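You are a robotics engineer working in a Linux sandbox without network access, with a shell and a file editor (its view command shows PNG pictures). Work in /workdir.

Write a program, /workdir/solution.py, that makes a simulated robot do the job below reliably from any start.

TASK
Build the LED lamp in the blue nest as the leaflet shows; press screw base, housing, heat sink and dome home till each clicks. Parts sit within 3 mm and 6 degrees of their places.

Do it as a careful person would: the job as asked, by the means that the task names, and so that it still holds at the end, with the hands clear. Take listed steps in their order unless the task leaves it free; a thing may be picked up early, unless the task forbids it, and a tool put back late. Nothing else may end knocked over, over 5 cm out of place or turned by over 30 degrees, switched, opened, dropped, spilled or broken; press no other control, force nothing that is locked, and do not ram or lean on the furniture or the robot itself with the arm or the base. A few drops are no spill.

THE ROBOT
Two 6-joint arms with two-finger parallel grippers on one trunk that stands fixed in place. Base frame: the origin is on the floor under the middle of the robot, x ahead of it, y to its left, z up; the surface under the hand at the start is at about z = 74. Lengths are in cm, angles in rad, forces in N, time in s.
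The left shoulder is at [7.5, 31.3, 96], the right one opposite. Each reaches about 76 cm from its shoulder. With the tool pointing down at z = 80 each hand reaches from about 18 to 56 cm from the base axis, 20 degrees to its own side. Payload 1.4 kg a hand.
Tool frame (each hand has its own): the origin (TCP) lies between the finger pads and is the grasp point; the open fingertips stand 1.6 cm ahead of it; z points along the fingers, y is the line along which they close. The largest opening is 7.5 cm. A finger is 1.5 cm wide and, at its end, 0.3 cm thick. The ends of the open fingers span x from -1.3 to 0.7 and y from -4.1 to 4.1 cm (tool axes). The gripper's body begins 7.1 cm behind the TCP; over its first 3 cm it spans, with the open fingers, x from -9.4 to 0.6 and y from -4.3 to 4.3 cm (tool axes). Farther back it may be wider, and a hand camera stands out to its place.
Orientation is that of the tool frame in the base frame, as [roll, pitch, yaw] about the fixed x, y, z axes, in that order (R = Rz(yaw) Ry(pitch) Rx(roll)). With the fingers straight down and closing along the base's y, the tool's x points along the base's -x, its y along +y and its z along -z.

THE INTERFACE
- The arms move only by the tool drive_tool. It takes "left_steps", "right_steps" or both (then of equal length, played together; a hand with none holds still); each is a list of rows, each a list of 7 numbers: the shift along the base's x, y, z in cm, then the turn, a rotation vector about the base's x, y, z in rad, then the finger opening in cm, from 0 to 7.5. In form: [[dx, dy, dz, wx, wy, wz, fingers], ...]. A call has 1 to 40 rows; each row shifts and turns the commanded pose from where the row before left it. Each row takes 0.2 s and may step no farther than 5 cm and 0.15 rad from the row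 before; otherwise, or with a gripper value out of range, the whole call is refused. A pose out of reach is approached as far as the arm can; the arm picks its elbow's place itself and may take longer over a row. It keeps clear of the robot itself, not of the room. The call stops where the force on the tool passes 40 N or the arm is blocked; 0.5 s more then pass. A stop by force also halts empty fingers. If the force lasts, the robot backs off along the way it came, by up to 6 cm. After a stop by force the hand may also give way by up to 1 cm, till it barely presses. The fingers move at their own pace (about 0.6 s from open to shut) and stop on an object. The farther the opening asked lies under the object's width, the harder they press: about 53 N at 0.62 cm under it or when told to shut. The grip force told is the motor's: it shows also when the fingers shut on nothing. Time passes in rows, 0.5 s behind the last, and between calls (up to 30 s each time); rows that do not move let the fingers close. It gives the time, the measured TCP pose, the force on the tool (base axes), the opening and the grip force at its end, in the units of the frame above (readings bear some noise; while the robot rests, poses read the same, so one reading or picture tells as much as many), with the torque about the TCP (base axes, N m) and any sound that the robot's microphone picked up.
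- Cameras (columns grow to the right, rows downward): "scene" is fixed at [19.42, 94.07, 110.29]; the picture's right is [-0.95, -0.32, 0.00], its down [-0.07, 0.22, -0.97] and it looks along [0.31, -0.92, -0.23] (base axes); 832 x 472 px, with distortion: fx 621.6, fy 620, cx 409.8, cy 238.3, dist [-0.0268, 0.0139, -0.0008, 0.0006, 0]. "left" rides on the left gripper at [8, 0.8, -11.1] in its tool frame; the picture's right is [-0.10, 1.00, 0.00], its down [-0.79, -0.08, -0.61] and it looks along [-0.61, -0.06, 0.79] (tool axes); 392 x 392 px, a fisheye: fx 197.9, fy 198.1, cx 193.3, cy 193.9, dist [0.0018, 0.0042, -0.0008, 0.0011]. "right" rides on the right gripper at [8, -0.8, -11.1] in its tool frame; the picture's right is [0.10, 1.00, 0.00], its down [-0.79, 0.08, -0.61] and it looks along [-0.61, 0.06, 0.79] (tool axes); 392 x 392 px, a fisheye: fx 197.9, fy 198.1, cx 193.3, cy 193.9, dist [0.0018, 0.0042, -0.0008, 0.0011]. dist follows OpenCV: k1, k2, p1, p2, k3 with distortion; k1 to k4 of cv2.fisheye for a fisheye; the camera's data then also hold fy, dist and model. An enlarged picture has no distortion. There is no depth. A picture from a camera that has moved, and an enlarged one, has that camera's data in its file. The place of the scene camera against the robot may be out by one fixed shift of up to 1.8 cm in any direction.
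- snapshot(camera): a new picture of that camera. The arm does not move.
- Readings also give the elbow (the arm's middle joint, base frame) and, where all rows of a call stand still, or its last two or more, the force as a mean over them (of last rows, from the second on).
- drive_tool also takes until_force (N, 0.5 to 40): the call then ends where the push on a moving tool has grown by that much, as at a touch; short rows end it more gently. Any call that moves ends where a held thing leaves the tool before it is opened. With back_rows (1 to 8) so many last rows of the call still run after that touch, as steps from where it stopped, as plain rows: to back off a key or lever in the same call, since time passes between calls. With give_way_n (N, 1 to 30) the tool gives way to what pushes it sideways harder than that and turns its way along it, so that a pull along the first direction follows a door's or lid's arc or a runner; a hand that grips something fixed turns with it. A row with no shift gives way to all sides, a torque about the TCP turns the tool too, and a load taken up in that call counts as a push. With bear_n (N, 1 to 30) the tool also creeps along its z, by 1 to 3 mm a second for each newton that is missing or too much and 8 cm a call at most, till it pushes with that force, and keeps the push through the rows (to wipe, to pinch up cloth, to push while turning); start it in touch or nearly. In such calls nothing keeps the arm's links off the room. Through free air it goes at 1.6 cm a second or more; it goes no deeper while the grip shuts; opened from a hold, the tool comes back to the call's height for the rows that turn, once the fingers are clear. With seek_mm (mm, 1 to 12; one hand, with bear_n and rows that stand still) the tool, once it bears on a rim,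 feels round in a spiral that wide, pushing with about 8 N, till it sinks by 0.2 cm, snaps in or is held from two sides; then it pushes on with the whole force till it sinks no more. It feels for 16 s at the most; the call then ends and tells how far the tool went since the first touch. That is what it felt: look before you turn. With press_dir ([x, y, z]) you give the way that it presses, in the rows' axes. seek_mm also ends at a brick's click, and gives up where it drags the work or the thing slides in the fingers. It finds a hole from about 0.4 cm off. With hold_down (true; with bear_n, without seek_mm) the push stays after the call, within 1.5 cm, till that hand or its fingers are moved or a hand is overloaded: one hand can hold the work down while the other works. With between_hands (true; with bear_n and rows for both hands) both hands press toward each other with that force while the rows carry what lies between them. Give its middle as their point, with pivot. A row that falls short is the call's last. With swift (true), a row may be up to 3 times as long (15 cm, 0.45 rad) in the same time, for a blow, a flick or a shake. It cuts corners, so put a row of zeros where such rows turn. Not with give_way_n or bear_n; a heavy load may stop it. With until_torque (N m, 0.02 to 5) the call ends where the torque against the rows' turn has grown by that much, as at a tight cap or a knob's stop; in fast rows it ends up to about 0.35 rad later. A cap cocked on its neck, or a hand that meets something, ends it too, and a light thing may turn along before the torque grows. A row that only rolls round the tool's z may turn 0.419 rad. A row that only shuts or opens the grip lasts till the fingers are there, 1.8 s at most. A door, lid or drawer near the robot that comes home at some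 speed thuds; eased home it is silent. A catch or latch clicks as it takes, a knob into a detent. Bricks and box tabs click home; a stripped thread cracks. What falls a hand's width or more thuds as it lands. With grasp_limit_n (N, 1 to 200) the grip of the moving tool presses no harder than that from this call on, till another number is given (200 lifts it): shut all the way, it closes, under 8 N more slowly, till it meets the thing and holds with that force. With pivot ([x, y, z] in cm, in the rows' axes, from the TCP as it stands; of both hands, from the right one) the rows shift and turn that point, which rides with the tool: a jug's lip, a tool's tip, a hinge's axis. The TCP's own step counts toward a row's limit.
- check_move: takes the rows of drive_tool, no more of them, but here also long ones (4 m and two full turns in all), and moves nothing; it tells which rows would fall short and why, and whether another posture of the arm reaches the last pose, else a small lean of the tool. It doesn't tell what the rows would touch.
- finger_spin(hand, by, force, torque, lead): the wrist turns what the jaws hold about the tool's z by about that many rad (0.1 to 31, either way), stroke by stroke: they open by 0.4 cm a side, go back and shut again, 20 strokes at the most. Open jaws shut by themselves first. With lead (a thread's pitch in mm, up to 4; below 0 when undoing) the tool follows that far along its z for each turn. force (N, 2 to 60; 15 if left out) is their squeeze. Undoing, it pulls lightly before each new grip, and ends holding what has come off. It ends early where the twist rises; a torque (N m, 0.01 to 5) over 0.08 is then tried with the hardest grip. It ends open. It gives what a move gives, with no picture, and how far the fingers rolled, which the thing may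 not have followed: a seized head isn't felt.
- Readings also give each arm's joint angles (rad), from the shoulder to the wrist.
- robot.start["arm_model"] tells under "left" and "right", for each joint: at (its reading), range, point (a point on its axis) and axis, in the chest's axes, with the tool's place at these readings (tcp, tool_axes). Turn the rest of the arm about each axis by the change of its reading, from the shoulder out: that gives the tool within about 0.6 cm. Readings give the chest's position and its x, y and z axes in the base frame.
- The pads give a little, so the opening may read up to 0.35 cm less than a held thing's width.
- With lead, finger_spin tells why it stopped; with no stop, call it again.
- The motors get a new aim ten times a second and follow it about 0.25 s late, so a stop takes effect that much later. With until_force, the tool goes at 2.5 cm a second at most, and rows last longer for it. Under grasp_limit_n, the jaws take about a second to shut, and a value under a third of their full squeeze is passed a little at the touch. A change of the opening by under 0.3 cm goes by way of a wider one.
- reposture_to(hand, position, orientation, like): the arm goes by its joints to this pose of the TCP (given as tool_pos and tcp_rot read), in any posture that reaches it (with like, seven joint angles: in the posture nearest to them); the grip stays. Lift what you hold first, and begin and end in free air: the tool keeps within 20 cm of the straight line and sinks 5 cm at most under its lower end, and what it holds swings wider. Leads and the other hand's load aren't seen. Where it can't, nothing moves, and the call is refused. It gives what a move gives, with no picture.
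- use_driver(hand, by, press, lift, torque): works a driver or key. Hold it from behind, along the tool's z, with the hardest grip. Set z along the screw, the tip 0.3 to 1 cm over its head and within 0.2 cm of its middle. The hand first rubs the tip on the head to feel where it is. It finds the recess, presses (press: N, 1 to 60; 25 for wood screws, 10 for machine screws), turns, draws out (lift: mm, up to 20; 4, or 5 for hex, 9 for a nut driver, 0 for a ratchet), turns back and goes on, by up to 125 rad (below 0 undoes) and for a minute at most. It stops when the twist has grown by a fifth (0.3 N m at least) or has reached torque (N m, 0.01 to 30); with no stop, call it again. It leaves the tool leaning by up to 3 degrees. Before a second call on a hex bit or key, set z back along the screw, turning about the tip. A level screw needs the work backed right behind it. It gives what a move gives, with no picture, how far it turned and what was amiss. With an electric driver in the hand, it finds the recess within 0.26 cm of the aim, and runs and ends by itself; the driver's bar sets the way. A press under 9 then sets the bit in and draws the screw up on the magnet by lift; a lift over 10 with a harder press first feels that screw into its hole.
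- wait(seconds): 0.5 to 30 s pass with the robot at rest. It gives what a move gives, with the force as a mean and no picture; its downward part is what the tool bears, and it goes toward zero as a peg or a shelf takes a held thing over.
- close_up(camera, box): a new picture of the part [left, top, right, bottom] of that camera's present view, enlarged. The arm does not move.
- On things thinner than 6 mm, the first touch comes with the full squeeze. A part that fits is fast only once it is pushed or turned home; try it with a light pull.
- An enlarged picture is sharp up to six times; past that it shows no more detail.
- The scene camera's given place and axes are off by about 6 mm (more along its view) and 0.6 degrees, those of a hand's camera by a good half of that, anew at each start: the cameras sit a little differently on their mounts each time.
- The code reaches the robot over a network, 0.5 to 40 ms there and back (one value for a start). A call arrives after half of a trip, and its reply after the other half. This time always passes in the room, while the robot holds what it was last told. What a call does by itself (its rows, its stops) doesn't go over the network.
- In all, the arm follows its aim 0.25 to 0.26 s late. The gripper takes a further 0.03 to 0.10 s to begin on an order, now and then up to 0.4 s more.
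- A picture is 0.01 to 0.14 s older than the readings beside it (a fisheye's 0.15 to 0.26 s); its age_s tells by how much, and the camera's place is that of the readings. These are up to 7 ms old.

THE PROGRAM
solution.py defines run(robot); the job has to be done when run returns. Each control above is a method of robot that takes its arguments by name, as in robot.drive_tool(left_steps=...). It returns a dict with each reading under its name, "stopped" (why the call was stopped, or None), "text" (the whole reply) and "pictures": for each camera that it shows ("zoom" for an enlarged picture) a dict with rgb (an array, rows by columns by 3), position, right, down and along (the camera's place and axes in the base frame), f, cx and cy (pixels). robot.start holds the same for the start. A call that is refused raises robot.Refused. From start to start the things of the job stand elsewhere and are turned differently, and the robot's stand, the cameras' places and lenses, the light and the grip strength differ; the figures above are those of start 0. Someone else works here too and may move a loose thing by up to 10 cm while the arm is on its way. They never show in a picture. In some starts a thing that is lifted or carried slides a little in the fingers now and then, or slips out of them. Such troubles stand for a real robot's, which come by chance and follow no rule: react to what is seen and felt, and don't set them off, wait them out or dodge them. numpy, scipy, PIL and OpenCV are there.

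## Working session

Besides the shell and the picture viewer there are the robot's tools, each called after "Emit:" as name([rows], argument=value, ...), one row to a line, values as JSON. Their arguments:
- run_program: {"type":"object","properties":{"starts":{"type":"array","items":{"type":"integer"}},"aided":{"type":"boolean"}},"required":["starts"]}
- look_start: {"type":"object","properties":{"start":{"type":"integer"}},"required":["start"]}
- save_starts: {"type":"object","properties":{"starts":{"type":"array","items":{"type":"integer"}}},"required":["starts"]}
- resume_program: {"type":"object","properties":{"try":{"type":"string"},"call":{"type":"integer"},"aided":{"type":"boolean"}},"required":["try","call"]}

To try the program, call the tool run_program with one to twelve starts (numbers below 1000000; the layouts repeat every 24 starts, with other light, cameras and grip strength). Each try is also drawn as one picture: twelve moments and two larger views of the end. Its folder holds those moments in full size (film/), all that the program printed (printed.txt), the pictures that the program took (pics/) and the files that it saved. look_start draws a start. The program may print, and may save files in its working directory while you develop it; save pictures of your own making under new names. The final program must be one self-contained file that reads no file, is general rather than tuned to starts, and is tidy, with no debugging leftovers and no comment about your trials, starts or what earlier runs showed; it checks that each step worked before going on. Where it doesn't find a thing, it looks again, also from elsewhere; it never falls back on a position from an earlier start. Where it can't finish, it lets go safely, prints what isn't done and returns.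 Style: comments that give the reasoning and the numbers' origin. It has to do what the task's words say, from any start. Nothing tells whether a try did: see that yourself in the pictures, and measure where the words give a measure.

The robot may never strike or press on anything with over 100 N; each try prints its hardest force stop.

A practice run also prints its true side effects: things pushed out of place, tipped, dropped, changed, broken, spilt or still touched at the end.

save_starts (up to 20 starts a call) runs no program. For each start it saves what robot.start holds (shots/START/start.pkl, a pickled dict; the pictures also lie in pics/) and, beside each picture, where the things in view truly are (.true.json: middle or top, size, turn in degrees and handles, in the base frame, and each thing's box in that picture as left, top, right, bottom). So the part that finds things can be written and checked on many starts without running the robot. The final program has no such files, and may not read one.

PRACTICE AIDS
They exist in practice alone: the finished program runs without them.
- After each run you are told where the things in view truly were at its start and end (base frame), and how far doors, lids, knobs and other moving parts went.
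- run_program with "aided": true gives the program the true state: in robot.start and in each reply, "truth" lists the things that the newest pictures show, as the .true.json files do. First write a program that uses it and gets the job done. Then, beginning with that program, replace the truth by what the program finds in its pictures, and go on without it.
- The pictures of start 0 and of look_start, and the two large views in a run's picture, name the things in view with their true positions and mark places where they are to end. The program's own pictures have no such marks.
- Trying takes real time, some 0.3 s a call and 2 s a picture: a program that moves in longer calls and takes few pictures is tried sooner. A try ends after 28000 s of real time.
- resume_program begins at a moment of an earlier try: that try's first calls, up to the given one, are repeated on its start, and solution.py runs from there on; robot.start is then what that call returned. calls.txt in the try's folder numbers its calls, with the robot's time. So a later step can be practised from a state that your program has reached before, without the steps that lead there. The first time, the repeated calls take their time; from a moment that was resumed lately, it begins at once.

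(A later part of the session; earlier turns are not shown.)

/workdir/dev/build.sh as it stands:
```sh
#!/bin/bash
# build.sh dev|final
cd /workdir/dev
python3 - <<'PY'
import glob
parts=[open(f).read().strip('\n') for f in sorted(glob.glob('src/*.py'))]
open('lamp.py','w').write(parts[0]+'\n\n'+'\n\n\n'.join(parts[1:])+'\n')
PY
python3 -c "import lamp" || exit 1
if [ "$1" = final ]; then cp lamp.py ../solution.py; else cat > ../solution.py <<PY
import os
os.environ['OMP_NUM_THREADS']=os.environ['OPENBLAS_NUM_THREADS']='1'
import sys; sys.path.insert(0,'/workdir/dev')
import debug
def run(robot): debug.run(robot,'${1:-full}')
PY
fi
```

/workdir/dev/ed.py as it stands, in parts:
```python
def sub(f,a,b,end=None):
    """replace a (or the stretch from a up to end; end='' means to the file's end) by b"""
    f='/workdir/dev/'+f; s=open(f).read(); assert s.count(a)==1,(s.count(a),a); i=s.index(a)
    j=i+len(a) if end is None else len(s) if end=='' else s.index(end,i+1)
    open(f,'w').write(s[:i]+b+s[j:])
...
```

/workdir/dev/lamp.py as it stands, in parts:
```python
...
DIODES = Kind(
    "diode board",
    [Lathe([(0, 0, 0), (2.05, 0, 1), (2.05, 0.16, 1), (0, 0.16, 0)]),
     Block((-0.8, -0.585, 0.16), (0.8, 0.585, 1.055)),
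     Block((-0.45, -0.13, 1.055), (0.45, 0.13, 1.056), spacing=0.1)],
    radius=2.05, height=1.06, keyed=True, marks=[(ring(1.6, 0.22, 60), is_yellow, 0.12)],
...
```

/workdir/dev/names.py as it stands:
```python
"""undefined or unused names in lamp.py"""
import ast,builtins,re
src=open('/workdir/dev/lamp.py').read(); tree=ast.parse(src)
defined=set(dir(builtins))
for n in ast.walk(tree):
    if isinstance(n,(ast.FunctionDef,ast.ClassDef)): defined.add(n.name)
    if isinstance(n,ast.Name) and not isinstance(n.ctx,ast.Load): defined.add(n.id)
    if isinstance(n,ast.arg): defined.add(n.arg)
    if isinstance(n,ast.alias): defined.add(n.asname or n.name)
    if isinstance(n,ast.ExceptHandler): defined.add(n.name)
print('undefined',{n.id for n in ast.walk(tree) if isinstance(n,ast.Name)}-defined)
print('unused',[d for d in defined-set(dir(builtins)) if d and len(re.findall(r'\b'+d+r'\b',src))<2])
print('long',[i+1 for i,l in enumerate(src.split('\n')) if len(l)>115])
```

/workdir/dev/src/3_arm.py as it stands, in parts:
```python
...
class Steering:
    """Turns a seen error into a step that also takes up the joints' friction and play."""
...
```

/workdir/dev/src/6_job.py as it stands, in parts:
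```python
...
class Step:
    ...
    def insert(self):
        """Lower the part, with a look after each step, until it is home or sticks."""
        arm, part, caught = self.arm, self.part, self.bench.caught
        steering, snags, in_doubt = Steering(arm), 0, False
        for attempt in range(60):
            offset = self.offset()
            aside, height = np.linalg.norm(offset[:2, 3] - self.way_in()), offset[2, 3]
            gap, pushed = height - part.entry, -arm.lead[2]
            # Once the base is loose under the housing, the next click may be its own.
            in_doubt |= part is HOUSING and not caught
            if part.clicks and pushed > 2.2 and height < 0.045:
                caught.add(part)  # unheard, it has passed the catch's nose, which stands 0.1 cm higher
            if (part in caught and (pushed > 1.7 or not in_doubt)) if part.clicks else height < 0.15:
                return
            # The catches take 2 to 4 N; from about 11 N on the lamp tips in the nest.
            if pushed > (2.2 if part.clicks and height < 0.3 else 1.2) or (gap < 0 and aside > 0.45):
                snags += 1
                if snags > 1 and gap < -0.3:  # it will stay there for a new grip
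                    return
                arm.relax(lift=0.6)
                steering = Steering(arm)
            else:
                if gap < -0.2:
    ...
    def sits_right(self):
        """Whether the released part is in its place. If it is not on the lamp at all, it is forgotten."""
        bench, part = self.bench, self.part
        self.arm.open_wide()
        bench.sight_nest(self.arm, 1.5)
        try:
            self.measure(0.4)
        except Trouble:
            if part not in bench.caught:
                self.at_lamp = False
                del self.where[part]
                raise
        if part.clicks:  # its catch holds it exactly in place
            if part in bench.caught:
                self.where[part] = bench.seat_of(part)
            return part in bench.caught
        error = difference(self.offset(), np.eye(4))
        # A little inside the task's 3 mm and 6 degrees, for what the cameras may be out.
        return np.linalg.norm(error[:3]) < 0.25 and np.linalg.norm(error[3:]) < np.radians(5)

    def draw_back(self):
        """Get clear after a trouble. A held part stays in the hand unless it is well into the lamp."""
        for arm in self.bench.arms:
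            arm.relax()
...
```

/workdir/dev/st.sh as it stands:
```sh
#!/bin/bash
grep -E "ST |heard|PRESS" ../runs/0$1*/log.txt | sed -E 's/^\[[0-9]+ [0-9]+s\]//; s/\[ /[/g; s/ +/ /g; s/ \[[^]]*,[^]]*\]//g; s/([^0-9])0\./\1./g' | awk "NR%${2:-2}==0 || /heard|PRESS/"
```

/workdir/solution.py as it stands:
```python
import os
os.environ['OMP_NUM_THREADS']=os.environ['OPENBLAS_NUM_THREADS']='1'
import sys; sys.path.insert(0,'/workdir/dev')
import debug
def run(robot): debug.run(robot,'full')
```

```bash
cd /workdir/dev && python3 summ.py 30; for s in 105 96 102; do echo == $s; grep -B9 -A3 "RELEASE diode" ../runs/030_start$s/log.txt | sed -E 's/ [0-9]+s\]/]/; s/\[ /[/g; s/ +/ /g; s/,//g; s/\.0\b//g; s/([^0-9])0\./\1./g' | cut -c1-210; grep -E "INSPECT (driver|diode)" ../runs/030_start$s/log.txt | cut -c1-220; done
```

```text
96 bas 6/9; hou 19x3/9P; sle 10/10; boa 7/13n off0.12; sin 9/13; dio 5/7; dom 9/14n L4; press
97 bas 7/9; hou 8x2/7nP; sle 10x2/8; boa 9x2/14n off0.13; sin 6/10; dio 5/8 off0.11; dom 6/8; press
98 bas 7/12; <88 T>; hou 9/7P off0.11; sle 9/10; boa 9/14 off0.17; sin 4/11; dio 5/11; dom 6/8n; press
99 bas 7/7; hou 7/7P; sle 9/8 L3; boa 11/12 off0.15; sin 6/9; dio 5/10; dom 4/9; press
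100 <44 T>; bas 24x3/7; hou 12x2/9P; sle 12/11; boa 7/15 off0.16; sin 6/11; dio 7/7; dom 8x2/10; press
101 bas 6/9; hou 8/10P off0.12; sle 17x2/10; boa 9/12 off0.10; sin 9/12n; dio 6/8; dom 6/10; press
102 bas 5/8; hou 16x2/6P; sle 10/6; boa 7/11 off0.20; sin 9/19; dio 5/14 off0.14 L3; dom 7/14 L3; press
103 bas 6/12; hou 7/9nP off0.12; sle 10/7; boa 7/15nnn; sin 5/12; dio 5/9; dom 7/9; press
104 bas 8/9; hou 5/10P; sle 12/11; boa 12x2/15 off0.14; sin 6/10; dio 7/7 off0.14; dom 10/9; press
105 bas 8x2/9; hou 6/10nP; sle 10/11; boa 9/13n; sin 6/9; dio 6/10 off0.25; dom 6/8; press
106 bas!67 7/8P off0.14; bas 0x2/9; hou 12/11nP off0.11; sle 11/10; boa 10/15n; sin 7/13; dio 5/9; dom 5/11; press
107 <28 T>; bas 9/10; hou 8/7P; sle 6/8; boa 8/11 off0.11; sin 8/12; dio 7/9 off0.16; dom 5/9; press
== 105
[362] sight_nest left True [.41 .16 -.64] [1.05 2.13 -.47] f207 .91
[364] meas [-.34 .03] h1.77 rot [-.7 .4 -0] lead [.13 -.03 .79] F [12 -2 2] held [.67 .00 1.93] o1.52 L.1 f208 134/141 83/91 505/561 519/569 TRUE [50.7 -4.8] z85.4 tilt1 yaw-89
[367] meas [-.07 .06] h1.66 rot [.2 -.3 .1] lead [.10 .15 .67] F [5 -1 -1] held [.67 -.00 1.93] o1.52 L.2 f209 134/138 75/83 499/561 520/562 TRUE [50.9 -4.9] z85.3 tilt1 yaw-89
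[370] meas [-.19 .03] h1.48 rot [-0 -.3 .6] lead [.00 .37 -.05] F [11 -2 1] held [.67 .01 1.93] o1.52 L.2 f210 133/144 72/79 490/548 509/558 TRUE [50.8 -4.9] z85.1 tilt0 yaw-89
[373] meas [-.31 .06] h.70 rot [-.5 .6 -.1] lead [.19 .19 .44] F [2 -1 1] held [.68 .01 1.91] o1.52 L.3 f211 145/147 80/85 393/443 436/506 TRUE [50.7 -4.8] z84.5 tilt0 yaw-90
[376] meas [-.19 .08] h.25 rot [.2 -.2 -.3] lead [.22 .18 .86] F [8 -1 0] held [.67 .01 1.92] o1.52 L.1 f212 139/143 82/87 406/441 403/429 TRUE [50.9 -4.9] z83.9 tilt0 yaw-90
[379] meas [.07 -.26] h.56 rot [.3 -.3 -.6] lead [.07 .02 -.13] F [-8 1 -1] held [.68 .01 1.91] o1.52 L.4 f213 128/131 63/67 403/441 411/452 TRUE [50.9 -5.3] z84.2 tilt0 yaw-90
[382] meas [.10 -.26] h.15 rot [.1 0 -.7] lead [.06 .39 -.23] F [0 1 1] held [.67 .01 1.90] o1.52 L.4 f214 138/141 81/86 410/440 399/427 TRUE [50.9 -5.3] z83.8 tilt0 yaw-90
[385] meas [.07 -.15] h.00 rot [-.1 .2 -.6] lead [-.01 .43 -.17] F [0 -0 1] held [.67 -.00 1.93] o1.52 L.4 f215 127/139 81/84 411/442 403/435 TRUE [51 -5.2] z83.6 tilt0 yaw-90
[385] RELEASE diode board
[388] go left [.17 .08 .11] [-.04 -.23 -.03] [50.31 -6.07 88.65]
[390] sight_nest left True [.47 .11 -.41] [.83 1.96 -.46] f216 .88
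[392] meas [.24 -.05] h.01 rot [0 0 1.7] lead [.20 -.07 .40] F [-12 2 -3] held [1.76 -.05 4.03] o7.50 L.1 f217 166/176 164/178 395/458 403/438 TRUE [51.1 -5.2] z83.5 tilt0 yaw-88
[202 185s] INSPECT driver sleeve True off[-0.01 -0.02  0.02] rot[-0.14  0.28  0.25] [-0.00  0.04  4.84] lean[0.43 0.45] yaw-179.7 TRUE [51.0, -5.0] z78.8 tilt0 yaw91.0
[279 261s] INSPECT driver board True off[ 0.05  0.04 -0.06] rot[-0.35  0.59 -0.04] [-0.05  0.02  4.75] lean[-0.55  0.03] yaw0.2 TRUE [51.0, -4.9] z78.8 tilt0 yaw-90.0
[392 376s] INSPECT diode board True off[0.19 0.16 0.01] rot[0.01 0.03 1.69] [0.21 0.15 9.51] lean[ 0.14 -0.09] yaw-178.1 TRUE [51.1, -5.2] z83.5 tilt0 yaw-88.0
== 96
[408] sight_nest right True [-.95 -.72 -.58] [-1.97 2.07 -4.74] f229 .85
[409] sight_nest left True [-.38 -.89 .50] [-3.22 -2.24 -.64] f230 .88
[411] meas [.10 .21] h3.23 rot [-.6 .1 -.1] lead [.17 -.18 -.37] F [-3 2 -1] held [.46 -.01 1.98] o1.52 L.1 f231 127/135 77/86 528/639 501/561 TRUE [51.2 5.2] z86.7 tilt1 yaw-91
[413] sight_nest left True [-.39 -.79 .47] [-3.23 -2.28 -.53] f232 .87
[415] meas [.06 -.20] h2.02 rot [-0 -.2 -.2] lead [.10 -.03 -.65] F [-4 1 1] held [.46 -.02 1.98] o1.52 L.1 f233 130/135 74/80 473/573 471/558 TRUE [51 4.8] z85.5 tilt0 yaw-91
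[418] meas [.02 -.16] h1.35 rot [-0 -.3 -.2] lead [.14 .17 -.55] F [-1 -1 0] held [.46 -.01 1.96] o1.52 L.1 f234 141/156 76/85 443/521 451/534 TRUE [51 4.9] z84.9 tilt0 yaw-91
[421] meas [.08 -.16] h1.01 rot [.1 -.2 .1] lead [.13 .19 -.58] F [-0 -0 0] held [.46 -.01 1.96] o1.52 L.1 f235 134/136 67/78 424/488 418/513 TRUE [51 4.8] z84.5 tilt0 yaw-91
[424] meas [.11 -.13] h.84 rot [-.1 -.1 .1] lead [.17 .18 -.15] F [1 -1 0] held [.46 -.01 1.97] o1.52 L.2 f236 132/136 69/78 406/457 399/503 TRUE [51.1 4.8] z84.4 tilt0 yaw-91
[427] meas [.00 -.02] h.02 rot [-.5 -.3 .2] lead [.11 .19 -.48] F [-9 0 -1] held [.47 -.01 1.95] o1.52 L.2 f237 108/131 47/68 421/455 361/430 TRUE [51 5] z83.5 tilt1 yaw-91
[427] RELEASE diode board
[430] go left [.22 -.10 .28] [-.25 -.38 -.04] [50.70 5.83 87.58]
[432] sight_nest left True [-.42 -.89 .43] [-3.17 -2.35 -.59] f238 .84
[434] meas [-.07 -.03] h.00 rot [-.1 -.2 .1] lead [.33 .01 .07] F [-2 -0 0] held [1.44 -.28 4.44] o7.50 L0 f239 152/172 145/175 406/477 381/440 TRUE [50.9 5] z83.5 tilt0 yaw-91
[240 221s] INSPECT driver sleeve True off[ 0.04 -0.00  0.01] rot[-0.12 -0.24 -0.24] [ 0.01 -0.01  4.82] lean[-0.28  0.10] yaw179.8 TRUE [51.0, 5.0] z78.8 tilt0 yaw-88.0
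[314 298s] INSPECT driver board True off[-0.11 -0.03 -0.03] rot[-0.28 -0.34 -0.96] [0.07 0.02 4.78] lean[ 0.17 -0.22] yaw178.8 TRUE [51.0, 4.9] z78.8 tilt0 yaw90.0
[434 417s] INSPECT diode board True off[0.00 0.08 0.00] rot[-0.11 -0.19  0.15] [-0.03 -0.04  9.52] lean[ 0.17 -0.16] yaw178.8 TRUE [50.9, 5.0] z83.5 tilt0 yaw-91.0
== 102
[382] meas [.21 -.16] h1.19 rot [-0 .6 -.6] lead [-.21 -.06 -.14] F [-3 0 1] held [.47 .03 1.93] o1.51 L.4 f216 125/137 61/71 430/504 460/526 TRUE [51.1 9.7] z84.7 tilt1 yaw-91
[385] meas [.34 -.21] h1.08 rot [1.2 -.2 -.4] lead [-.50 -.02 -.16] F [9 -0 1] held [.47 .03 1.94] o1.51 L.9 f217 134/139 77/86 431/505 432/512 TRUE [51.3 9.5] z84.5 tilt1 yaw-91
[388] meas [.19 -.27] h1.06 rot [.4 .9 -.5] lead [-.50 .23 .01] F [2 -1 0] held [.47 .02 1.95] o1.51 L.3 f218 147/155 77/83 413/493 443/507 TRUE [51 9.7] z84.5 tilt1 yaw-91
[391] meas [.08 -.29] h1.04 rot [-1 2.5 -.1] lead [-.43 .17 .21] F [2 1 0] held [.47 .03 1.94] o1.51 L2.3 f219 132/136 68/77 392/463 430/498 TRUE [50.8 10] z84.6 tilt0 yaw-91
[394] meas [.09 -.31] h1.05 rot [-1.2 2.8 -.2] lead [-.32 .24 .21] F [-1 1 -0] held [.47 .03 1.92] o1.51 L2.9 f220 135/145 71/74 394/460 429/504 TRUE [50.8 10.1] z84.6 tilt0 yaw-91
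[397] meas [-.22 -.07] h1.05 rot [.6 -1 -.6] lead [-.27 .00 .25] F [-0 0 1] held [.47 .03 1.93] o1.51 L.8 f221 132/134 72/77 393/459 431/516 TRUE [50.8 9.9] z84.5 tilt1 yaw-91
[400] meas [-.11 -.23] h1.02 rot [-.5 .1 -.6] lead [-.28 .10 -.16] F [-8 1 -2] held [.47 .02 1.94] o1.51 L.4 f222 128/131 62/69 389/456 442/512 TRUE [50.8 9.8] z84.5 tilt0 yaw-91
[403] meas [-.12 -.09] h.61 rot [-.3 .6 -.2] lead [-.25 .20 -.20] F [4 -1 1] held [.46 .02 1.95] o1.51 L.1 f223 150/156 75/89 375/437 408/467 TRUE [50.8 10] z84.1 tilt0 yaw-91
[406] meas [.01 -.08] h-.00 rot [0 .2 -.1] lead [-.35 .06 -.20] F [-4 0 3] held [.47 .03 1.95] o1.51 L.4 f224 94/118 54/68 405/453 383/429 TRUE [51 9.9] z83.5 tilt0 yaw-91
[406] RELEASE diode board
[409] go left [-.02 .01 .62] [-.26 -.34 -.07] [50.55 9.53 87.69]
[411] sight_nest left True [-.09 -.16 -.09] [1.76 .51 .18] f225 .83
[413] meas [.05 -.13] h.00 rot [.1 .1 -.4] lead [-.05 -.03 .34] F [-4 0 -1] held [1.62 .06 3.96] o7.51 L.4 f226 144/170 143/156 384/457 393/440 TRUE [51 9.8] z83.5 tilt0 yaw-91
[187 173s] INSPECT driver sleeve True off[-0.01 -0.01  0.02] rot[-0.46  0.28 -0.21] [-0.02  0.03  4.83] lean[0.37 0.51] yaw-0.2 TRUE [51.1, 10.0] z78.8 tilt0 yaw91.0
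[253 241s] INSPECT driver board True off[ 0.20 -0.02 -0.02] rot[-0.31 -0.60  0.30] [0.20 0.03 4.79] lean[-0.69  0.63] yaw0.1 TRUE [51.0, 9.8] z78.8 tilt0 yaw-89.0
[413 382s] INSPECT diode board True off[ 0.14 -0.01  0.00] rot[ 0.14  0.13 -0.44] [0.21 0.00 9.51] lean[ 0.49 -0.19] yaw179.3 TRUE [51.0, 9.8] z83.5 tilt0 yaw-91.0
```

```bash
cd /workdir && ls runs/030_start105 && cat runs/030_start105/printed.txt && grep -h "INSPECT diode" runs/02[67]_*/log.txt runs/030_*/log.txt | sed -E 's/.*(True|False) off\[([^]]*)\].*/\1 \2/' | awk '{printf "%s %.2f; ", $1, sqrt($2*$2+$3*$3+$4*$4)}'; echo; grep -h "INSPECT driver board" runs/02[67]_*/log.txt runs/030_*/log.txt | sed -E 's/.*(True|False) off\[([^]]*)\].*/\1 \2/' | awk '{printf "%s %.2f; ", $1, sqrt($2*$2+$3*$3+$4*$4)}'; cat dev/ed.py
```

```text
calls.txt
film
film.png
fits.pkl
log.txt
pics
printed.txt
solution.py
start.pkl
state.pkl
v
The lamp is built; all four catches hold.
real 698s cpu 47s done 7 
True 0.14; True 0.08; True 0.14; True 0.02; True 0.05; True 0.13; True 0.08; True 0.08; True 0.09; True 0.19; True 0.10; True 0.16; True 0.02; True 0.10; True 0.07; True 0.09; True 0.03; True 0.10; True 0.08; True 0.18; True 0.14; True 0.16; True 0.02; True 0.07; True 0.14; True 0.07; True 0.14; True 0.25; True 0.07; True 0.16; True 0.08; True 0.11; True 0.07; True 0.09; 
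True 0.08; True 0.13; True 0.10; True 0.11; True 0.12; True 0.14; True 0.10; True 0.14; True 0.16; True 0.10; True 0.11; True 0.10; True 0.18; True 0.13; True 0.21; True 0.11; True 0.14; True 0.06; True 0.07; True 0.15; True 0.16; True 0.14; True 0.16; True 0.10; True 0.20; True 0.05; True 0.14; True 0.09; True 0.10; True 0.11; True 0.12; True 0.13; True 0.17; True 0.15; def sub(f,a,b,end=None):
    """replace a (or the stretch from a up to end; end='' means to the file's end) by b"""
    f='/workdir/dev/'+f; s=open(f).read(); assert s.count(a)==1,(s.count(a),a); i=s.index(a)
    j=i+len(a) if end is None else len(s) if end=='' else s.index(end,i+1)
    open(f,'w').write(s[:i]+b+s[j:])
V,S,A,F,B,J=('src/'+n+'.py' for n in ('1_vision','2_shapes','3_arm','4_find','5_bench','6_job'))
```

```bash
cd /workdir/dev && python3 - <<'PY'
from ed import *
sub(J,"        steering, snags, in_doubt = Steering(arm), 0, False\n","        steering, snags, leeway, in_doubt = Steering(arm), 0, 0.08, False\n")
sub(J,"            if part.clicks and pushed > 2.2 and height < 0.045:","""            if part.clicks:
                if pushed > 2.2 and height < 0.045:
                    caught.add(part)  # unheard, it has passed the catch's nose, which stands 0.1 cm higher
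                if part in caught and (pushed > 1.7 or not in_doubt):
                    return
            elif height < 0.15:
                # No wall centres the diode board: it stays where the hand leaves it.
                if part is not DIODES or aside < leeway:
                    return
                leeway += 0.02
""","            # The catches take 2 to 4 N")
PY
./build.sh full && python3 names.py; sed -n '/def insert/,/def release/p' src/6_job.py
```

```text
undefined set()
unused []
long []
    def insert(self):
        """Lower the part, with a look after each step, until it is home or sticks."""
        arm, part, caught = self.arm, self.part, self.bench.caught
        steering, snags, leeway, in_doubt = Steering(arm), 0, 0.08, False
        for attempt in range(60):
            offset = self.offset()
            aside, height = np.linalg.norm(offset[:2, 3] - self.way_in()), offset[2, 3]
            gap, pushed = height - part.entry, -arm.lead[2]
            # Once the base is loose under the housing, the next click may be its own.
            in_doubt |= part is HOUSING and not caught
            if part.clicks:
                if pushed > 2.2 and height < 0.045:
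                    caught.add(part)  # unheard, it has passed the catch's nose, which stands 0.1 cm higher
                if part in caught and (pushed > 1.7 or not in_doubt):
                    return
            elif height < 0.15:
                # No wall centres the diode board: it stays where the hand leaves it.
                if part is not DIODES or aside < leeway:
                    return
                leeway += 0.02
            # The catches take 2 to 4 N; from about 11 N on the lamp tips in the nest.
            if pushed > (2.2 if part.clicks and height < 0.3 else 1.2) or (gap < 0 and aside > 0.45):
                snags += 1
                if snags > 1 and gap < -0.3:  # it will stay there for a new grip
                    return
                arm.relax(lift=0.6)
                steering = Steering(arm)
            else:
                if gap < -0.2:
                    goal = max(height - 0.6, -0.25 if part.clicks else 0.03)
                elif gap < 0.45 and aside < (0.11 if gap > 0.1 else 0.15):  # the chamfers take 0.15 cm
                    goal = height - 0.3
                else:
                    goal = min(height, part.entry + max(0.25, 2 * aside, 0.35 * gap, gap - 1.5))
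                steering.toward(self.tool_for(goal), pace=0.25)
            self.check_grip()
            if attempt == 0:  # the first step turns the wrist through its play
                self.track()
                self.bench.sight_nest(arm, 1.5)
            self.measure()
        raise Trouble(f"the {part.name} does not go in")

    def release(self):
```

Emit:
run_program(starts=[120,121,122,123,124,125,126,127,128,129,130,131], aided=true)

```text
start 120: the program ran to its end; ended at 603 s after 594 calls; force stops 0; side effects: none; picture: runs/031_start120/film.png
truly, at the start (base frame, cm): driver sleeve middle [56.1, 6.1, 76.2], turned -142.0 degrees; driver board middle [52.2, 27.2, 77.7], turned -110.0 degrees; diode board middle [53.9, 32.1, 76.3], turned -110.0 degrees; screw base middle [32.2, 14.1, 75.3], turned 134.0 degrees; lamp housing middle [46.1, 13.4, 76.1], turned 85.0 degrees; heat sink middle [37.6, -4.6, 75.0], turned -111.0 degrees; diffuser dome middle [44.8, -16.3, 75.9], turned -89.0 degrees; parts holder middle [52.2, 27.2, 75.0], turned -110.0 degrees; leaflet middle [75.1, 10.3, 87.3], turned -105.0 degrees
truly, at the end (base frame, cm): driver sleeve middle [51.0, 5.0, 81.0], turned -90.0 degrees; screw base middle [51.0, 5.0, 77.3], turned 139.0 degrees; lamp housing middle [51.0, 5.0, 79.9], turned 80.0 degrees; heat sink middle [51.0, 5.0, 82.5], turned -95.0 degrees; diffuser dome middle [51.0, 5.0, 84.8], turned -73.0 degrees; parts holder middle [52.1, 27.2, 75.0], turned -110.0 degrees
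The lamp is built; all four catches hold.
real 1003s cpu 52s done 7

start 121: the program ran to its end; ended at 542 s after 535 calls; force stops 0; side effects: none; picture: runs/031_start121/film.png
truly, at the start (base frame, cm): driver sleeve middle [33.8, -28.3, 76.2], turned -19.0 degrees; driver board middle [48.8, 15.6, 77.7], turned -103.0 degrees; diode board middle [49.9, 20.7, 76.3], turned -103.0 degrees; screw base middle [26.4, 16.2, 75.3], turned 82.0 degrees; lamp housing middle [47.0, -25.2, 76.1], turned 115.0 degrees; heat sink middle [33.7, 2.6, 75.0], turned -5.0 degrees; diffuser dome middle [26.7, -9.1, 75.9], turned -170.0 degrees; parts holder middle [48.8, 15.6, 75.0], turned -103.0 degrees; leaflet middle [69.2, -6.5, 87.3], turned -98.0 degrees
truly, at the end (base frame, cm): driver sleeve middle [46.0, -4.9, 81.0], turned 87.0 degrees; driver board middle [46.0, -5.0, 81.7], turned -92.0 degrees; diode board middle [46.0, -5.0, 84.1], turned -91.0 degrees; screw base middle [46.0, -5.0, 77.3], turned 104.0 degrees; lamp housing middle [46.0, -5.0, 79.9], turned 146.0 degrees; heat sink middle [46.0, -5.0, 82.5], turned -22.0 degrees; diffuser dome middle [46.0, -5.0, 84.8], turned 158.0 degrees; parts holder middle [48.7, 15.6, 75.0], turned -103.0 degrees
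Trouble: the lamp housing is not where it was seen.
The lamp is built; all four catches hold.
real 943s cpu 57s done 7

start 122: the program ran to its end; ended at 554 s after 543 calls; force stops 0; side effects: none; picture: runs/031_start122/film.png
truly, at the start (base frame, cm): driver sleeve middle [58.6, 6.5, 76.2], turned 54.0 degrees; driver board middle [49.7, 23.1, 77.7], turned -98.0 degrees; diode board middle [50.4, 28.2, 76.3], turned -98.0 degrees; screw base middle [40.1, -7.2, 75.3], turned 163.0 degrees; lamp housing middle [46.1, -15.8, 76.1], turned 50.0 degrees; heat sink middle [31.4, -3.4, 75.0], turned 56.0 degrees; diffuser dome middle [37.8, 8.3, 75.9], turned -123.0 degrees; parts holder middle [49.7, 23.1, 75.0], turned -98.0 degrees
truly, at the end (base frame, cm): driver sleeve middle [46.0, -0.1, 81.0], turned 89.0 degrees; diode board middle [46.0, 0.0, 84.1], turned -94.0 degrees; screw base middle [46.0, 0.0, 77.3], turned 163.0 degrees; lamp housing middle [46.0, 0.0, 79.9], turned 63.0 degrees; heat sink middle [46.0, 0.0, 82.5], turned 46.0 degrees; diffuser dome middle [46.0, 0.0, 84.8], turned -129.0 degrees; parts holder middle [49.6, 23.0, 75.0], turned -99.0 degrees
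Trouble: the right arm was stopped: stopped in row 5 (right hand): the held thing left the tool; the commanded pose is now the measured one.
Trouble: the heat sink has slipped out of the fingers.
The lamp is built; all four catches hold.
real 906s cpu 50s done 7

start 123: the program ran to its end; ended at 516 s after 515 calls; force stops 0; side effects: none; picture: runs/031_start123/film.png
truly, at the start (base frame, cm): driver sleeve middle [29.4, -26.7, 76.2], turned 151.0 degrees; driver board middle [53.2, 12.6, 77.7], turned -123.0 degrees; diode board middle [56.0, 17.0, 76.3], turned -123.0 degrees; screw base middle [42.0, 8.7, 75.3], turned 168.0 degrees; lamp housing middle [45.4, -18.2, 76.1], turned 97.0 degrees; heat sink middle [36.6, -14.7, 75.0], turned 82.0 degrees; diffuser dome middle [53.7, -23.1, 75.9], turned 177.0 degrees; parts holder middle [53.2, 12.6, 75.0], turned -123.0 degrees
truly, at the end (base frame, cm): driver sleeve middle [46.0, -5.0, 81.0], turned 91.0 degrees; driver board middle [46.0, -5.0, 81.7], turned 91.0 degrees; diode board middle [46.0, -5.0, 84.1], turned -90.0 degrees; screw base middle [46.0, -5.0, 77.3], turned 156.0 degrees; lamp housing middle [46.0, -5.0, 79.9], turned 110.0 degrees; heat sink middle [46.0, -5.0, 82.5], turned 86.0 degrees; diffuser dome middle [46.0, -5.0, 84.8], turned -159.0 degrees; parts holder middle [53.1, 12.6, 75.0], turned -123.0 degrees
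The lamp is built; all four catches hold.
real 908s cpu 49s done 7

start 124: the program ran to its end; ended at 1011 s after 904 calls; force stops 1, the hardest at 40 N; side effects: none; picture: runs/031_start124/film.png
truly, at the start (base frame, cm): driver sleeve middle [52.2, -5.6, 76.2], turned -127.0 degrees; driver board middle [45.6, 32.3, 77.7], turned -101.0 degrees; diode board middle [46.6, 37.4, 76.3], turned -101.0 degrees; screw base middle [64.2, 6.4, 75.3], turned -175.0 degrees; lamp housing middle [40.6, 12.1, 76.1], turned 91.0 degrees; heat sink middle [38.6, -13.6, 75.0], turned 59.0 degrees; diffuser dome middle [57.7, 6.1, 75.9], turned 18.0 degrees; parts holder middle [45.6, 32.3, 75.0], turned -101.0 degrees
truly, at the end (base frame, cm): driver sleeve middle [57.2, 10.8, 77.1], turned -87.0 degrees; screw base middle [52.6, 10.0, 79.5], turned -8.0 degrees; lamp housing middle [54.9, 10.4, 78.4], turned 96.0 degrees; heat sink middle [57.2, 10.8, 77.3], turned 106.0 degrees; diffuser dome middle [59.2, 11.2, 76.3], turned 153.0 degrees; parts holder middle [45.6, 32.3, 75.0], turned -101.0 degrees
Not home: screw base.
real 1339s cpu 62s done 7

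start 125: the program ran to its end; ended at 505 s after 473 calls; force stops 0; side effects: none; picture: runs/031_start125/film.png
truly, at the start (base frame, cm): driver sleeve middle [57.8, 4.6, 76.2], turned 119.0 degrees; driver board middle [49.2, 25.3, 77.7], turned -99.0 degrees; diode board middle [50.1, 30.4, 76.3], turned -99.0 degrees; screw base middle [31.0, 2.5, 75.3], turned 7.0 degrees; lamp housing middle [46.6, -9.8, 76.1], turned 3.0 degrees; heat sink middle [30.4, -8.6, 75.0], turned 0.0 degrees; diffuser dome middle [34.4, 9.5, 75.9], turned 63.0 degrees
truly, at the end (base frame, cm): driver sleeve middle [46.0, 4.9, 81.0], turned 91.0 degrees; driver board middle [45.9, 4.9, 81.7], turned 91.0 degrees; diode board middle [46.0, 4.9, 84.1], turned -89.0 degrees; screw base middle [46.0, 5.0, 77.3], turned 13.0 degrees; lamp housing middle [46.0, 5.0, 79.9], turned 7.0 degrees; heat sink middle [46.0, 5.0, 82.5], turned -1.0 degrees; diffuser dome middle [46.0, 5.0, 84.8], turned 67.0 degrees; parts holder middle [49.2, 25.3, 75.0], turned -99.0 degrees
The lamp is built; all four catches hold.
real 842s cpu 43s done 7

start 126: the program ran to its end; ended at 533 s after 526 calls; force stops 0; side effects: none; picture: runs/031_start126/film.png
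truly, at the start (base frame, cm): driver sleeve middle [48.7, -17.2, 76.2], turned 99.0 degrees; driver board middle [38.4, 24.4, 77.7], turned -63.0 degrees; diode board middle [36.1, 29.0, 76.3], turned -63.0 degrees; screw base middle [54.0, 1.4, 75.3], turned -164.0 degrees; lamp housing middle [62.9, 16.5, 76.1], turned 38.0 degrees; heat sink middle [38.0, 8.3, 75.0], turned -52.0 degrees; diffuser dome middle [62.1, -1.7, 75.9], turned -120.0 degrees; parts holder middle [38.4, 24.4, 75.0], turned -63.0 degrees
truly, at the end (base frame, cm): driver sleeve middle [50.9, 10.0, 81.0], turned 91.0 degrees; driver board middle [50.9, 10.1, 81.7], turned -89.0 degrees; diode board middle [50.9, 10.1, 84.1], turned -90.0 degrees; screw base middle [51.0, 10.0, 77.3], turned -145.0 degrees; lamp housing middle [51.0, 10.0, 79.9], turned 31.0 degrees; heat sink middle [51.0, 10.0, 82.5], turned -39.0 degrees; diffuser dome middle [51.0, 10.0, 84.8], turned -124.0 degrees; parts holder middle [38.3, 24.4, 75.0], turned -64.0 degrees
Trouble: the screw base is not where it was seen.
The lamp is built; all four catches hold.
real 908s cpu 51s done 7

start 127: the program ran to its end; ended at 510 s after 497 calls; force stops 0; side effects: none; picture: runs/031_start127/film.png
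truly, at the start (base frame, cm): driver sleeve middle [39.8, 11.0, 76.2], turned -155.0 degrees; driver board middle [54.0, 19.7, 77.7], turned -118.0 degrees; diode board middle [56.4, 24.3, 76.3], turned -118.0 degrees; screw base middle [54.2, -20.7, 75.3], turned -148.0 degrees; lamp housing middle [40.1, -24.2, 76.1], turned -67.0 degrees; heat sink middle [46.2, -13.0, 75.0], turned -129.0 degrees; diffuser dome middle [30.8, 2.6, 75.9], turned -105.0 degrees
truly, at the end (base frame, cm): driver sleeve middle [46.0, 0.0, 81.0], turned -88.0 degrees; driver board middle [46.0, -0.1, 81.7], turned 92.0 degrees; diode board middle [46.0, 0.0, 84.1], turned -88.0 degrees; screw base middle [46.0, 0.0, 77.3], turned -118.0 degrees; lamp housing middle [46.0, 0.0, 79.9], turned -35.0 degrees; heat sink middle [46.0, 0.0, 82.5], turned -113.0 degrees; diffuser dome middle [46.0, 0.0, 84.8], turned -91.0 degrees; parts holder middle [54.0, 19.7, 75.0], turned -118.0 degrees
The lamp is built; all four catches hold.
real 862s cpu 48s done 7

start 128: the program ran to its end; ended at 565 s after 559 calls; force stops 0; side effects: none; picture: runs/031_start128/film.png
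truly, at the start (base frame, cm): driver sleeve middle [55.2, 3.8, 76.2], turned -13.0 degrees; driver board middle [49.0, 24.4, 77.7], turned -90.0 degrees; diode board middle [49.0, 29.6, 76.3], turned -90.0 degrees; screw base middle [56.4, 24.3, 75.3], turned 88.0 degrees; lamp housing middle [34.6, -8.5, 76.1], turned 50.0 degrees; heat sink middle [54.0, -17.3, 75.0], turned -99.0 degrees; diffuser dome middle [47.6, -8.5, 75.9], turned 100.0 degrees; parts holder middle [49.0, 24.4, 75.0], turned -90.0 degrees
truly, at the end (base frame, cm): diode board middle [46.0, 4.9, 84.1], turned -87.0 degrees; screw base middle [46.0, 5.0, 77.3], turned 75.0 degrees; lamp housing middle [46.0, 5.0, 79.9], turned 56.0 degrees; heat sink middle [46.0, 5.0, 82.5], turned -69.0 degrees; diffuser dome middle [46.0, 5.0, 84.8], turned 109.0 degrees; parts holder middle [49.0, 24.4, 75.0], turned -89.0 degrees
Trouble: the diffuser dome is not where it was seen.
The lamp is built; all four catches hold.
real 953s cpu 50s done 7

start 129: the program ran to its end; ended at 538 s after 537 calls; force stops 0; side effects: none; picture: runs/031_start129/film.png
truly, at the start (base frame, cm): driver sleeve middle [39.5, -11.9, 76.2], turned 34.0 degrees; driver board middle [40.2, 6.4, 77.7], turned -107.0 degrees; diode board middle [41.8, 11.4, 76.3], turned -107.0 degrees; screw base middle [32.1, -10.9, 75.3], turned 55.0 degrees; lamp housing middle [56.1, 9.2, 76.1], turned -43.0 degrees; heat sink middle [49.9, -20.7, 75.0], turned -103.0 degrees; diffuser dome middle [51.2, -38.0, 75.9], turned 152.0 degrees; parts holder middle [40.2, 6.4, 75.0], turned -107.0 degrees
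truly, at the end (base frame, cm): driver sleeve middle [50.9, -5.0, 81.0], turned 86.0 degrees; driver board middle [50.9, -5.0, 81.7], turned -94.0 degrees; diode board middle [50.9, -5.0, 84.1], turned -95.0 degrees; screw base middle [51.0, -5.0, 77.3], turned 45.0 degrees; lamp housing middle [51.0, -5.0, 79.9], turned -60.0 degrees; heat sink middle [51.0, -5.0, 82.5], turned -89.0 degrees; diffuser dome middle [51.0, -5.0, 84.8], turned -172.0 degrees; parts holder middle [40.2, 6.4, 75.0], turned -107.0 degrees
The lamp is built; all four catches hold.
real 917s cpu 48s done 7

start 130: the program ran to its end; ended at 532 s after 516 calls; force stops 0; side effects: none; picture: runs/031_start130/film.png
truly, at the start (base frame, cm): driver sleeve middle [45.5, -9.9, 76.2], turned 47.0 degrees; driver board middle [43.7, 21.7, 77.7], turned -119.0 degrees; diode board middle [46.2, 26.3, 76.3], turned -119.0 degrees; screw base middle [63.1, 7.5, 75.3], turned -155.0 degrees; lamp housing middle [63.2, -1.8, 76.1], turned 23.0 degrees; heat sink middle [34.4, -18.7, 75.0], turned -59.0 degrees; diffuser dome middle [44.3, -17.4, 75.9], turned 97.0 degrees; parts holder middle [43.7, 21.7, 75.0], turned -119.0 degrees
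truly, at the end (base frame, cm): driver sleeve middle [51.0, 0.0, 81.0], turned 92.0 degrees; driver board middle [51.0, 0.1, 81.7], turned 92.0 degrees; diode board middle [51.0, 0.1, 84.1], turned -89.0 degrees; screw base middle [51.0, 0.0, 77.3], turned -164.0 degrees; lamp housing middle [51.0, 0.0, 79.9], turned 34.0 degrees; heat sink middle [51.0, 0.0, 82.5], turned -46.0 degrees; diffuser dome middle [51.0, 0.0, 84.8], turned 114.0 degrees; parts holder middle [43.7, 21.7, 75.0], turned -119.0 degrees
The lamp is built; all four catches hold.
real 904s cpu 47s done 7

start 131: the program ran to its end; ended at 540 s after 527 calls; force stops 0; side effects: none; picture: runs/031_start131/film.png
truly, at the start (base frame, cm): driver sleeve middle [53.2, -33.8, 76.2], turned -72.0 degrees; driver board middle [35.1, 15.6, 77.7], turned -57.0 degrees; diode board middle [32.2, 19.9, 76.3], turned -57.0 degrees; screw base middle [31.0, -16.4, 75.3], turned -35.0 degrees; lamp housing middle [54.1, -25.9, 76.1], turned 111.0 degrees; heat sink middle [53.2, 6.9, 75.0], turned 127.0 degrees; diffuser dome middle [54.8, -11.8, 75.9], turned -88.0 degrees; parts holder middle [35.1, 15.6, 75.0], turned -57.0 degrees
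truly, at the end (base frame, cm): diode board middle [46.0, -5.1, 84.1], turned -94.0 degrees; screw base middle [46.0, -5.0, 77.3], turned -50.0 degrees; lamp housing middle [46.0, -5.0, 79.9], turned 142.0 degrees; heat sink middle [46.0, -5.0, 82.5], turned 129.0 degrees; diffuser dome middle [46.0, -5.0, 84.8], turned -96.0 degrees; parts holder middle [35.1, 15.6, 75.0], turned -57.0 degrees
Trouble: the diffuser dome is not where it was seen.
The lamp is built; all four catches hold.
real 895s cpu 51s done 7
```

```bash
cd /workdir/dev && python3 summ.py 31; grep -A200 "INSPECT diffuser" ../runs/031_start124/log.txt | sed -E 's/\[ /[/g; s/ +/ /g; s/,//g; s/\.0\b//g; s/([^0-9])0\./\1./g' | cut -c1-210 | head -90
```

```text
120 bas 9/9; hou 21x3/10P off0.12; sle 7/8; boa 6/14; sin 8/13; dio 6/20n off0.10; dom 7/10n; press
121 bas 9/9; <82 T>; hou 4/7; sle 10/8; boa 5/14nn off0.15; sin 5/11P; dio 5/14; dom 6/13; press
122 bas 5/7; hou 8/7P; sle 10/8; boa 11x2/13 off0.15 jump0.31; <282 STOP>; <282 T>; <284 T>; sin 13x3/13; dio 8/10; dom 8/8; press
123 bas 9/9; hou 7/8P; sle 11/8 off0.11; boa 7/19n off0.19; sin 7/10; dio 5/11; dom 6/9; press
124 bas 4/10; hou 20x3/9nP; sle 7/8; boa 8/14n off0.10; sin 8/12nnn; dio 5/11; dom 6/10; press!; press!; press!; press!; <830 STOP>; press!; press!
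125 bas 5/8n; hou 9/7P off0.12; sle 7/10; boa 7/14 off0.11; sin 9/13; dio 6/7; dom 5/7; press
126 <19 T>; bas 8x2/10; hou 7/9P off0.11; sle 9/10; boa 8/12 off0.18; sin 8/12; dio 6/9 off0.16; dom 11/9; press
127 bas 9/8; hou 7/8P off0.12; sle 9x2/9; boa 5/18n off0.10; sin 5/8; dio 6/11; dom 5/8; press
128 bas 11x2/11; hou 7/7P; sle 16x2/8; boa 10x2/14n; sin 9/12; dio 7/8; <431 T>; dom 6/9; press
129 bas 8/9; hou 9x2/12P; sle 10/10n; boa 8/16nn off0.16; sin 7/11; dio 5/8; dom 12/7; press
130 bas 7/9; hou 7x2/9nP off0.11; sle 13/10; boa 7/14 off0.12; sin 5/10; dio 5/11 off0.10; dom 6/9; press
131 bas 8/8; hou 7/10P off0.12; sle 8/8; boa 5/11n off0.13; sin 5/13; dio 8/9; <387 T>; dom 8/9; press
[500 490s] INSPECT diffuser dome True off[-.02 .02 .02] rot[.76 .78 .01] [.05 -.00 8.95] lean[.23 .12] yaw-0 TRUE [51 9.9] z82.9 tilt0 yaw14
[500 490s] PRESS 4.05
[501 494s] go left [.03 .01 -.22] [-.15 .41 .05] [30.09 33.65 97.06]
[502 496s] go right [.02 .15 .35] [-.02 -.04 .20] [44.47 -2.19 90.87]
[503 500s] go right [-.25 .03 -.05] [.24 .40 .07] [30.91 -30.97 96.77]
[504 504s] go left [.06 -.01 -.28] [-.68 .44 -.10] [50.98 19.24 91.62]
[505 506s] go left [.03 -.09 -.69] [-.62 .39 -.27] [51.01 19.32 88.55]
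[506 506s] sight_nest left True [.91 -.92 .84] [-2.73 5.58 -.53] f261 .80
[508 511s] go left [.03 -.11 -.66] [-.06 .43 -.10] [49.98 15.61 81.34]
[509 511s] sight_nest left True [.62 -.74 .70] [-2.53 5.50 -.40] f262 .91
[511 513s] sight_nest left True [.55 -.66 .65] [-2.42 5.51 -.59] f263 .91
[513 515s] sight_nest left True [.48 -.66 .61] [-2.28 5.52 -.50] f264 .95
[515 516s] sight_nest left True [.39 -.78 .61] [-2.23 5.64 -.75] f265 .92
[517 517s] sight_nest left True [.37 -.65 .46] [-2.28 5.70 -.69] f266 .90
[519 518s] sight_nest left True [.31 -.85 .55] [-2.17 5.61 -.84] f267 .93
[521 520s] sight_nest left True [.32 -.89 .56] [-2.33 5.61 -.95] f268 .93
[523 521s] sight_nest left True [.35 -.92 .60] [-2.23 5.50 -.89] f269 .93
[524 526s] go right [-.05 .48 .13] [.24 .23 .40] [51.64 -.18 91.09]
[525 528s] go right [-.18 .15 -.32] [.05 .56 .28] [51.77 .15 88.06]
[526 528s] sight_nest right True [-.41 -2.37 -.42] [-2.36 2.92 -3.80] f270 .77
[528 533s] go right [-.03 .20 -.35] [-.06 -.02 .38] [51.37 4.41 82.29]
[529 533s] sight_nest right True [-.19 -2.41 -.65] [-2.47 2.36 -3.91] f271 .85
[531 535s] sight_nest right True [-.02 -2.39 -.74] [-2.30 2.11 -3.82] f272 .79
[533 536s] sight_nest right True [-.09 -2.35 -.93] [-1.93 1.45 -4.05] f273 .86
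[535 538s] sight_nest right True [-.09 -2.42 -.87] [-1.86 1.38 -3.98] f274 .87
[537 539s] sight_nest right True [-.16 -2.41 -.87] [-1.80 1.22 -3.93] f275 .88
[539 540s] sight_nest right True [-.17 -2.47 -.91] [-1.81 1.29 -4.06] f276 .87
[549 550s] REPLY drive_tool None ['heard: snap'] ['heard']
[552 554s] go left [.37 .13 .19] [-.63 -.48 -.05] [50.21 14.36 79.23]
[553 557s] go left [.32 .09 .34] [-.68 -.60 -.05] [50.26 19.40 86.08]
[555 561s] REPLY drive_tool None ['heard: pop'] ['heard']
[555 561s] go right [.09 .03 .34] [.39 -.53 .35] [51.01 5.69 80.59]
[556 563s] go right [.08 -.10 .49] [.32 -.30 .35] [51.02 .82 87.44]
[557 565s] PRESSED 4.05 no
[557 565s] PRESS 3.9
[558 567s] go left [.06 .08 .18] [-.11 -.00 -.01] [50.25 19.37 89.72]
[559 571s] go left [.10 .11 -.36] [.37 .08 -.11] [29.55 33.81 95.76]
[560 573s] go right [-.12 .03 -.21] [-.15 .51 -.00] [51.15 .80 91.62]
[561 577s] go right [-.10 .05 -.03] [-.06 .19 .08] [30.27 -30.58 96.94]
[562 581s] go left [.12 -.35 -.40] [-.70 .89 -.29] [50.46 19.84 90.30]
[563 583s] go left [.09 -.19 -.67] [-.70 .66 -.17] [50.49 19.68 87.09]
[564 583s] sight_nest left True [.99 -.86 .79] [-2.85 5.53 -.49] f277 .86
[566 588s] go left [-.18 -.14 -.77] [.11 .54 -.01] [50.12 15.58 81.50]
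[567 588s] sight_nest left True [.65 -.72 .69] [-2.61 5.49 -.46] f278 .92
[569 590s] sight_nest left False [.65 -.72 .69] [-2.61 5.49 -.46] f279 .46
[570 590s] sight_nest left True [.14 .13 1.35] [-1.48 6.93 -.38] f281 .36
[572 592s] sight_nest left True [.40 -.64 .58] [-2.27 5.64 -.65] f282 .93
[574 594s] sight_nest left True [.37 -.73 .51] [-2.27 5.76 -.75] f283 .93
[576 595s] sight_nest left True [.37 -.58 .47] [-2.22 5.71 -.65] f284 .94
[578 596s] sight_nest left True [.34 -.73 .51] [-2.20 5.70 -.77] f285 .95
[580 597s] sight_nest left True [.25 -.89 .49] [-2.18 5.70 -.94] f286 .94
[582 598s] sight_nest left True [.29 -.91 .56] [-2.24 5.70 -.94] f287 .92
[584 600s] sight_nest left True [.23 -.88 .48] [-2.25 5.85 -.95] f288 .92
[585 604s] go right [-.03 .34 .34] [.20 .55 .06] [51.13 .38 91.07]
[586 606s] go right [.07 .27 .31] [.32 -.24 .12] [51.03 .45 87.62]
[587 606s] sight_nest right True [-.46 -2.34 -.37] [-2.49 3.07 -3.80] f289 .77
[589 611s] go right [-.06 .19 -.38] [-.36 .26 .25] [51.44 4.39 82.27]
[590 611s] sight_nest right True [-.23 -2.42 -.67] [-2.57 2.61 -4.00] f290 .89
[592 614s] sight_nest right True [-.10 -2.42 -.71] [-2.51 2.41 -3.86] f291 .80
[594 615s] sight_nest right True [-.07 -2.38 -.87] [-1.96 1.67 -3.99] f292 .90
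[596 616s] sight_nest right True [-.13 -2.33 -.87] [-1.88 1.40 -3.97] f293 .88
[598 617s] sight_nest right True [-.14 -2.47 -.82] [-1.83 1.30 -3.99] f294 .87
[600 618s] sight_nest right True [-.28 -2.46 -.93] [-1.98 1.60 -4.01] f295 .87
[602 620s] sight_nest right True [-.12 -2.07 -.52] [-1.46 .52 -3.69] f296 .84
[604 621s] sight_nest right True [-.58 -2.22 -1.04] [-2.17 1.67 -3.88] f297 .81
[606 622s] sight_nest right True [-.51 -2.23 -.82] [-1.83 1.53 -3.71] f298 .87
[608 623s] sight_nest right True [-.28 -2.49 -.89] [-1.92 1.39 -4.08] f299 .86
[610 624s] sight_nest right True [-.30 -2.45 -1.00] [-1.88 1.57 -3.91] f300 .86
[612 626s] sight_nest right True [-.43 -2.43 -1.15] [-2.24 2.00 -3.88] f301 .86
[629 644s] go left [.38 -.04 .41] [-.50 -.66 .01] [50.32 14.49 79.14]
[630 646s] go left [.39 .03 .42] [-.50 -.66 .12] [50.31 19.42 86.13]
[632 651s] go right [.29 -.16 .39] [.27 -.33 -.37] [51.06 5.84 80.78]
[633 653s] go right [.21 -.00 .75] [.62 -.42 -.13] [51.14 .68 87.42]
[634 655s] PRESSED 3.9 no
[634 655s] PRESS 4.15
[635 657s] go left [.18 .08 .31] [.00 -.11 .00] [50.20 19.41 89.71]
[636 660s] go left [.13 .12 -.21] [.22 .02 .21] [29.64 33.76 95.73]
[637 662s] go right [-.06 -.06 -.32] [-.22 .67 -.12] [51.15 .73 91.97]
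[638 667s] go right [-.05 -.07 .01] [-.25 .18 .00] [30.48 -30.50 97.14]
[639 670s] go left [.23 -.26 -.40] [-.52 .88 -.23] [50.47 19.71 90.42]
[640 672s] go left [-.03 -.28 -.60] [-.52 .71 -.23] [50.73 19.73 87.15]
[641 672s] sight_nest left True [.96 -.89 .73] [-2.89 5.62 -.61] f302 .84
[643 678s] go left [-.02 -.15 -.65] [.38 .56 -.50] [49.98 15.61 81.45]
[644 678s] sight_nest left True [.62 -.69 .67] [-2.65 5.48 -.58] f303 .89
[646 680s] sight_nest left True [.53 -.70 .65] [-2.40 5.49 -.47] f304 .89
[648 681s] sight_nest left False [.53 -.70 .65] [-2.40 5.49 -.47] f305 .52
[649 681s] sight_nest left True [.47 -.66 .60] [-2.33 5.66 -.71] f306 .94
[651 683s] sight_nest left True [.43 -.65 .59] [-2.29 5.65 -.69] f307 .92
[653 684s] sight_nest left True [.39 -.66 .57] [-2.22 5.70 -.70] f308 .94
[654 689s] go right [-.10 .45 -.18] [.24 .98 .44] [51.45 .23 91.83]
```

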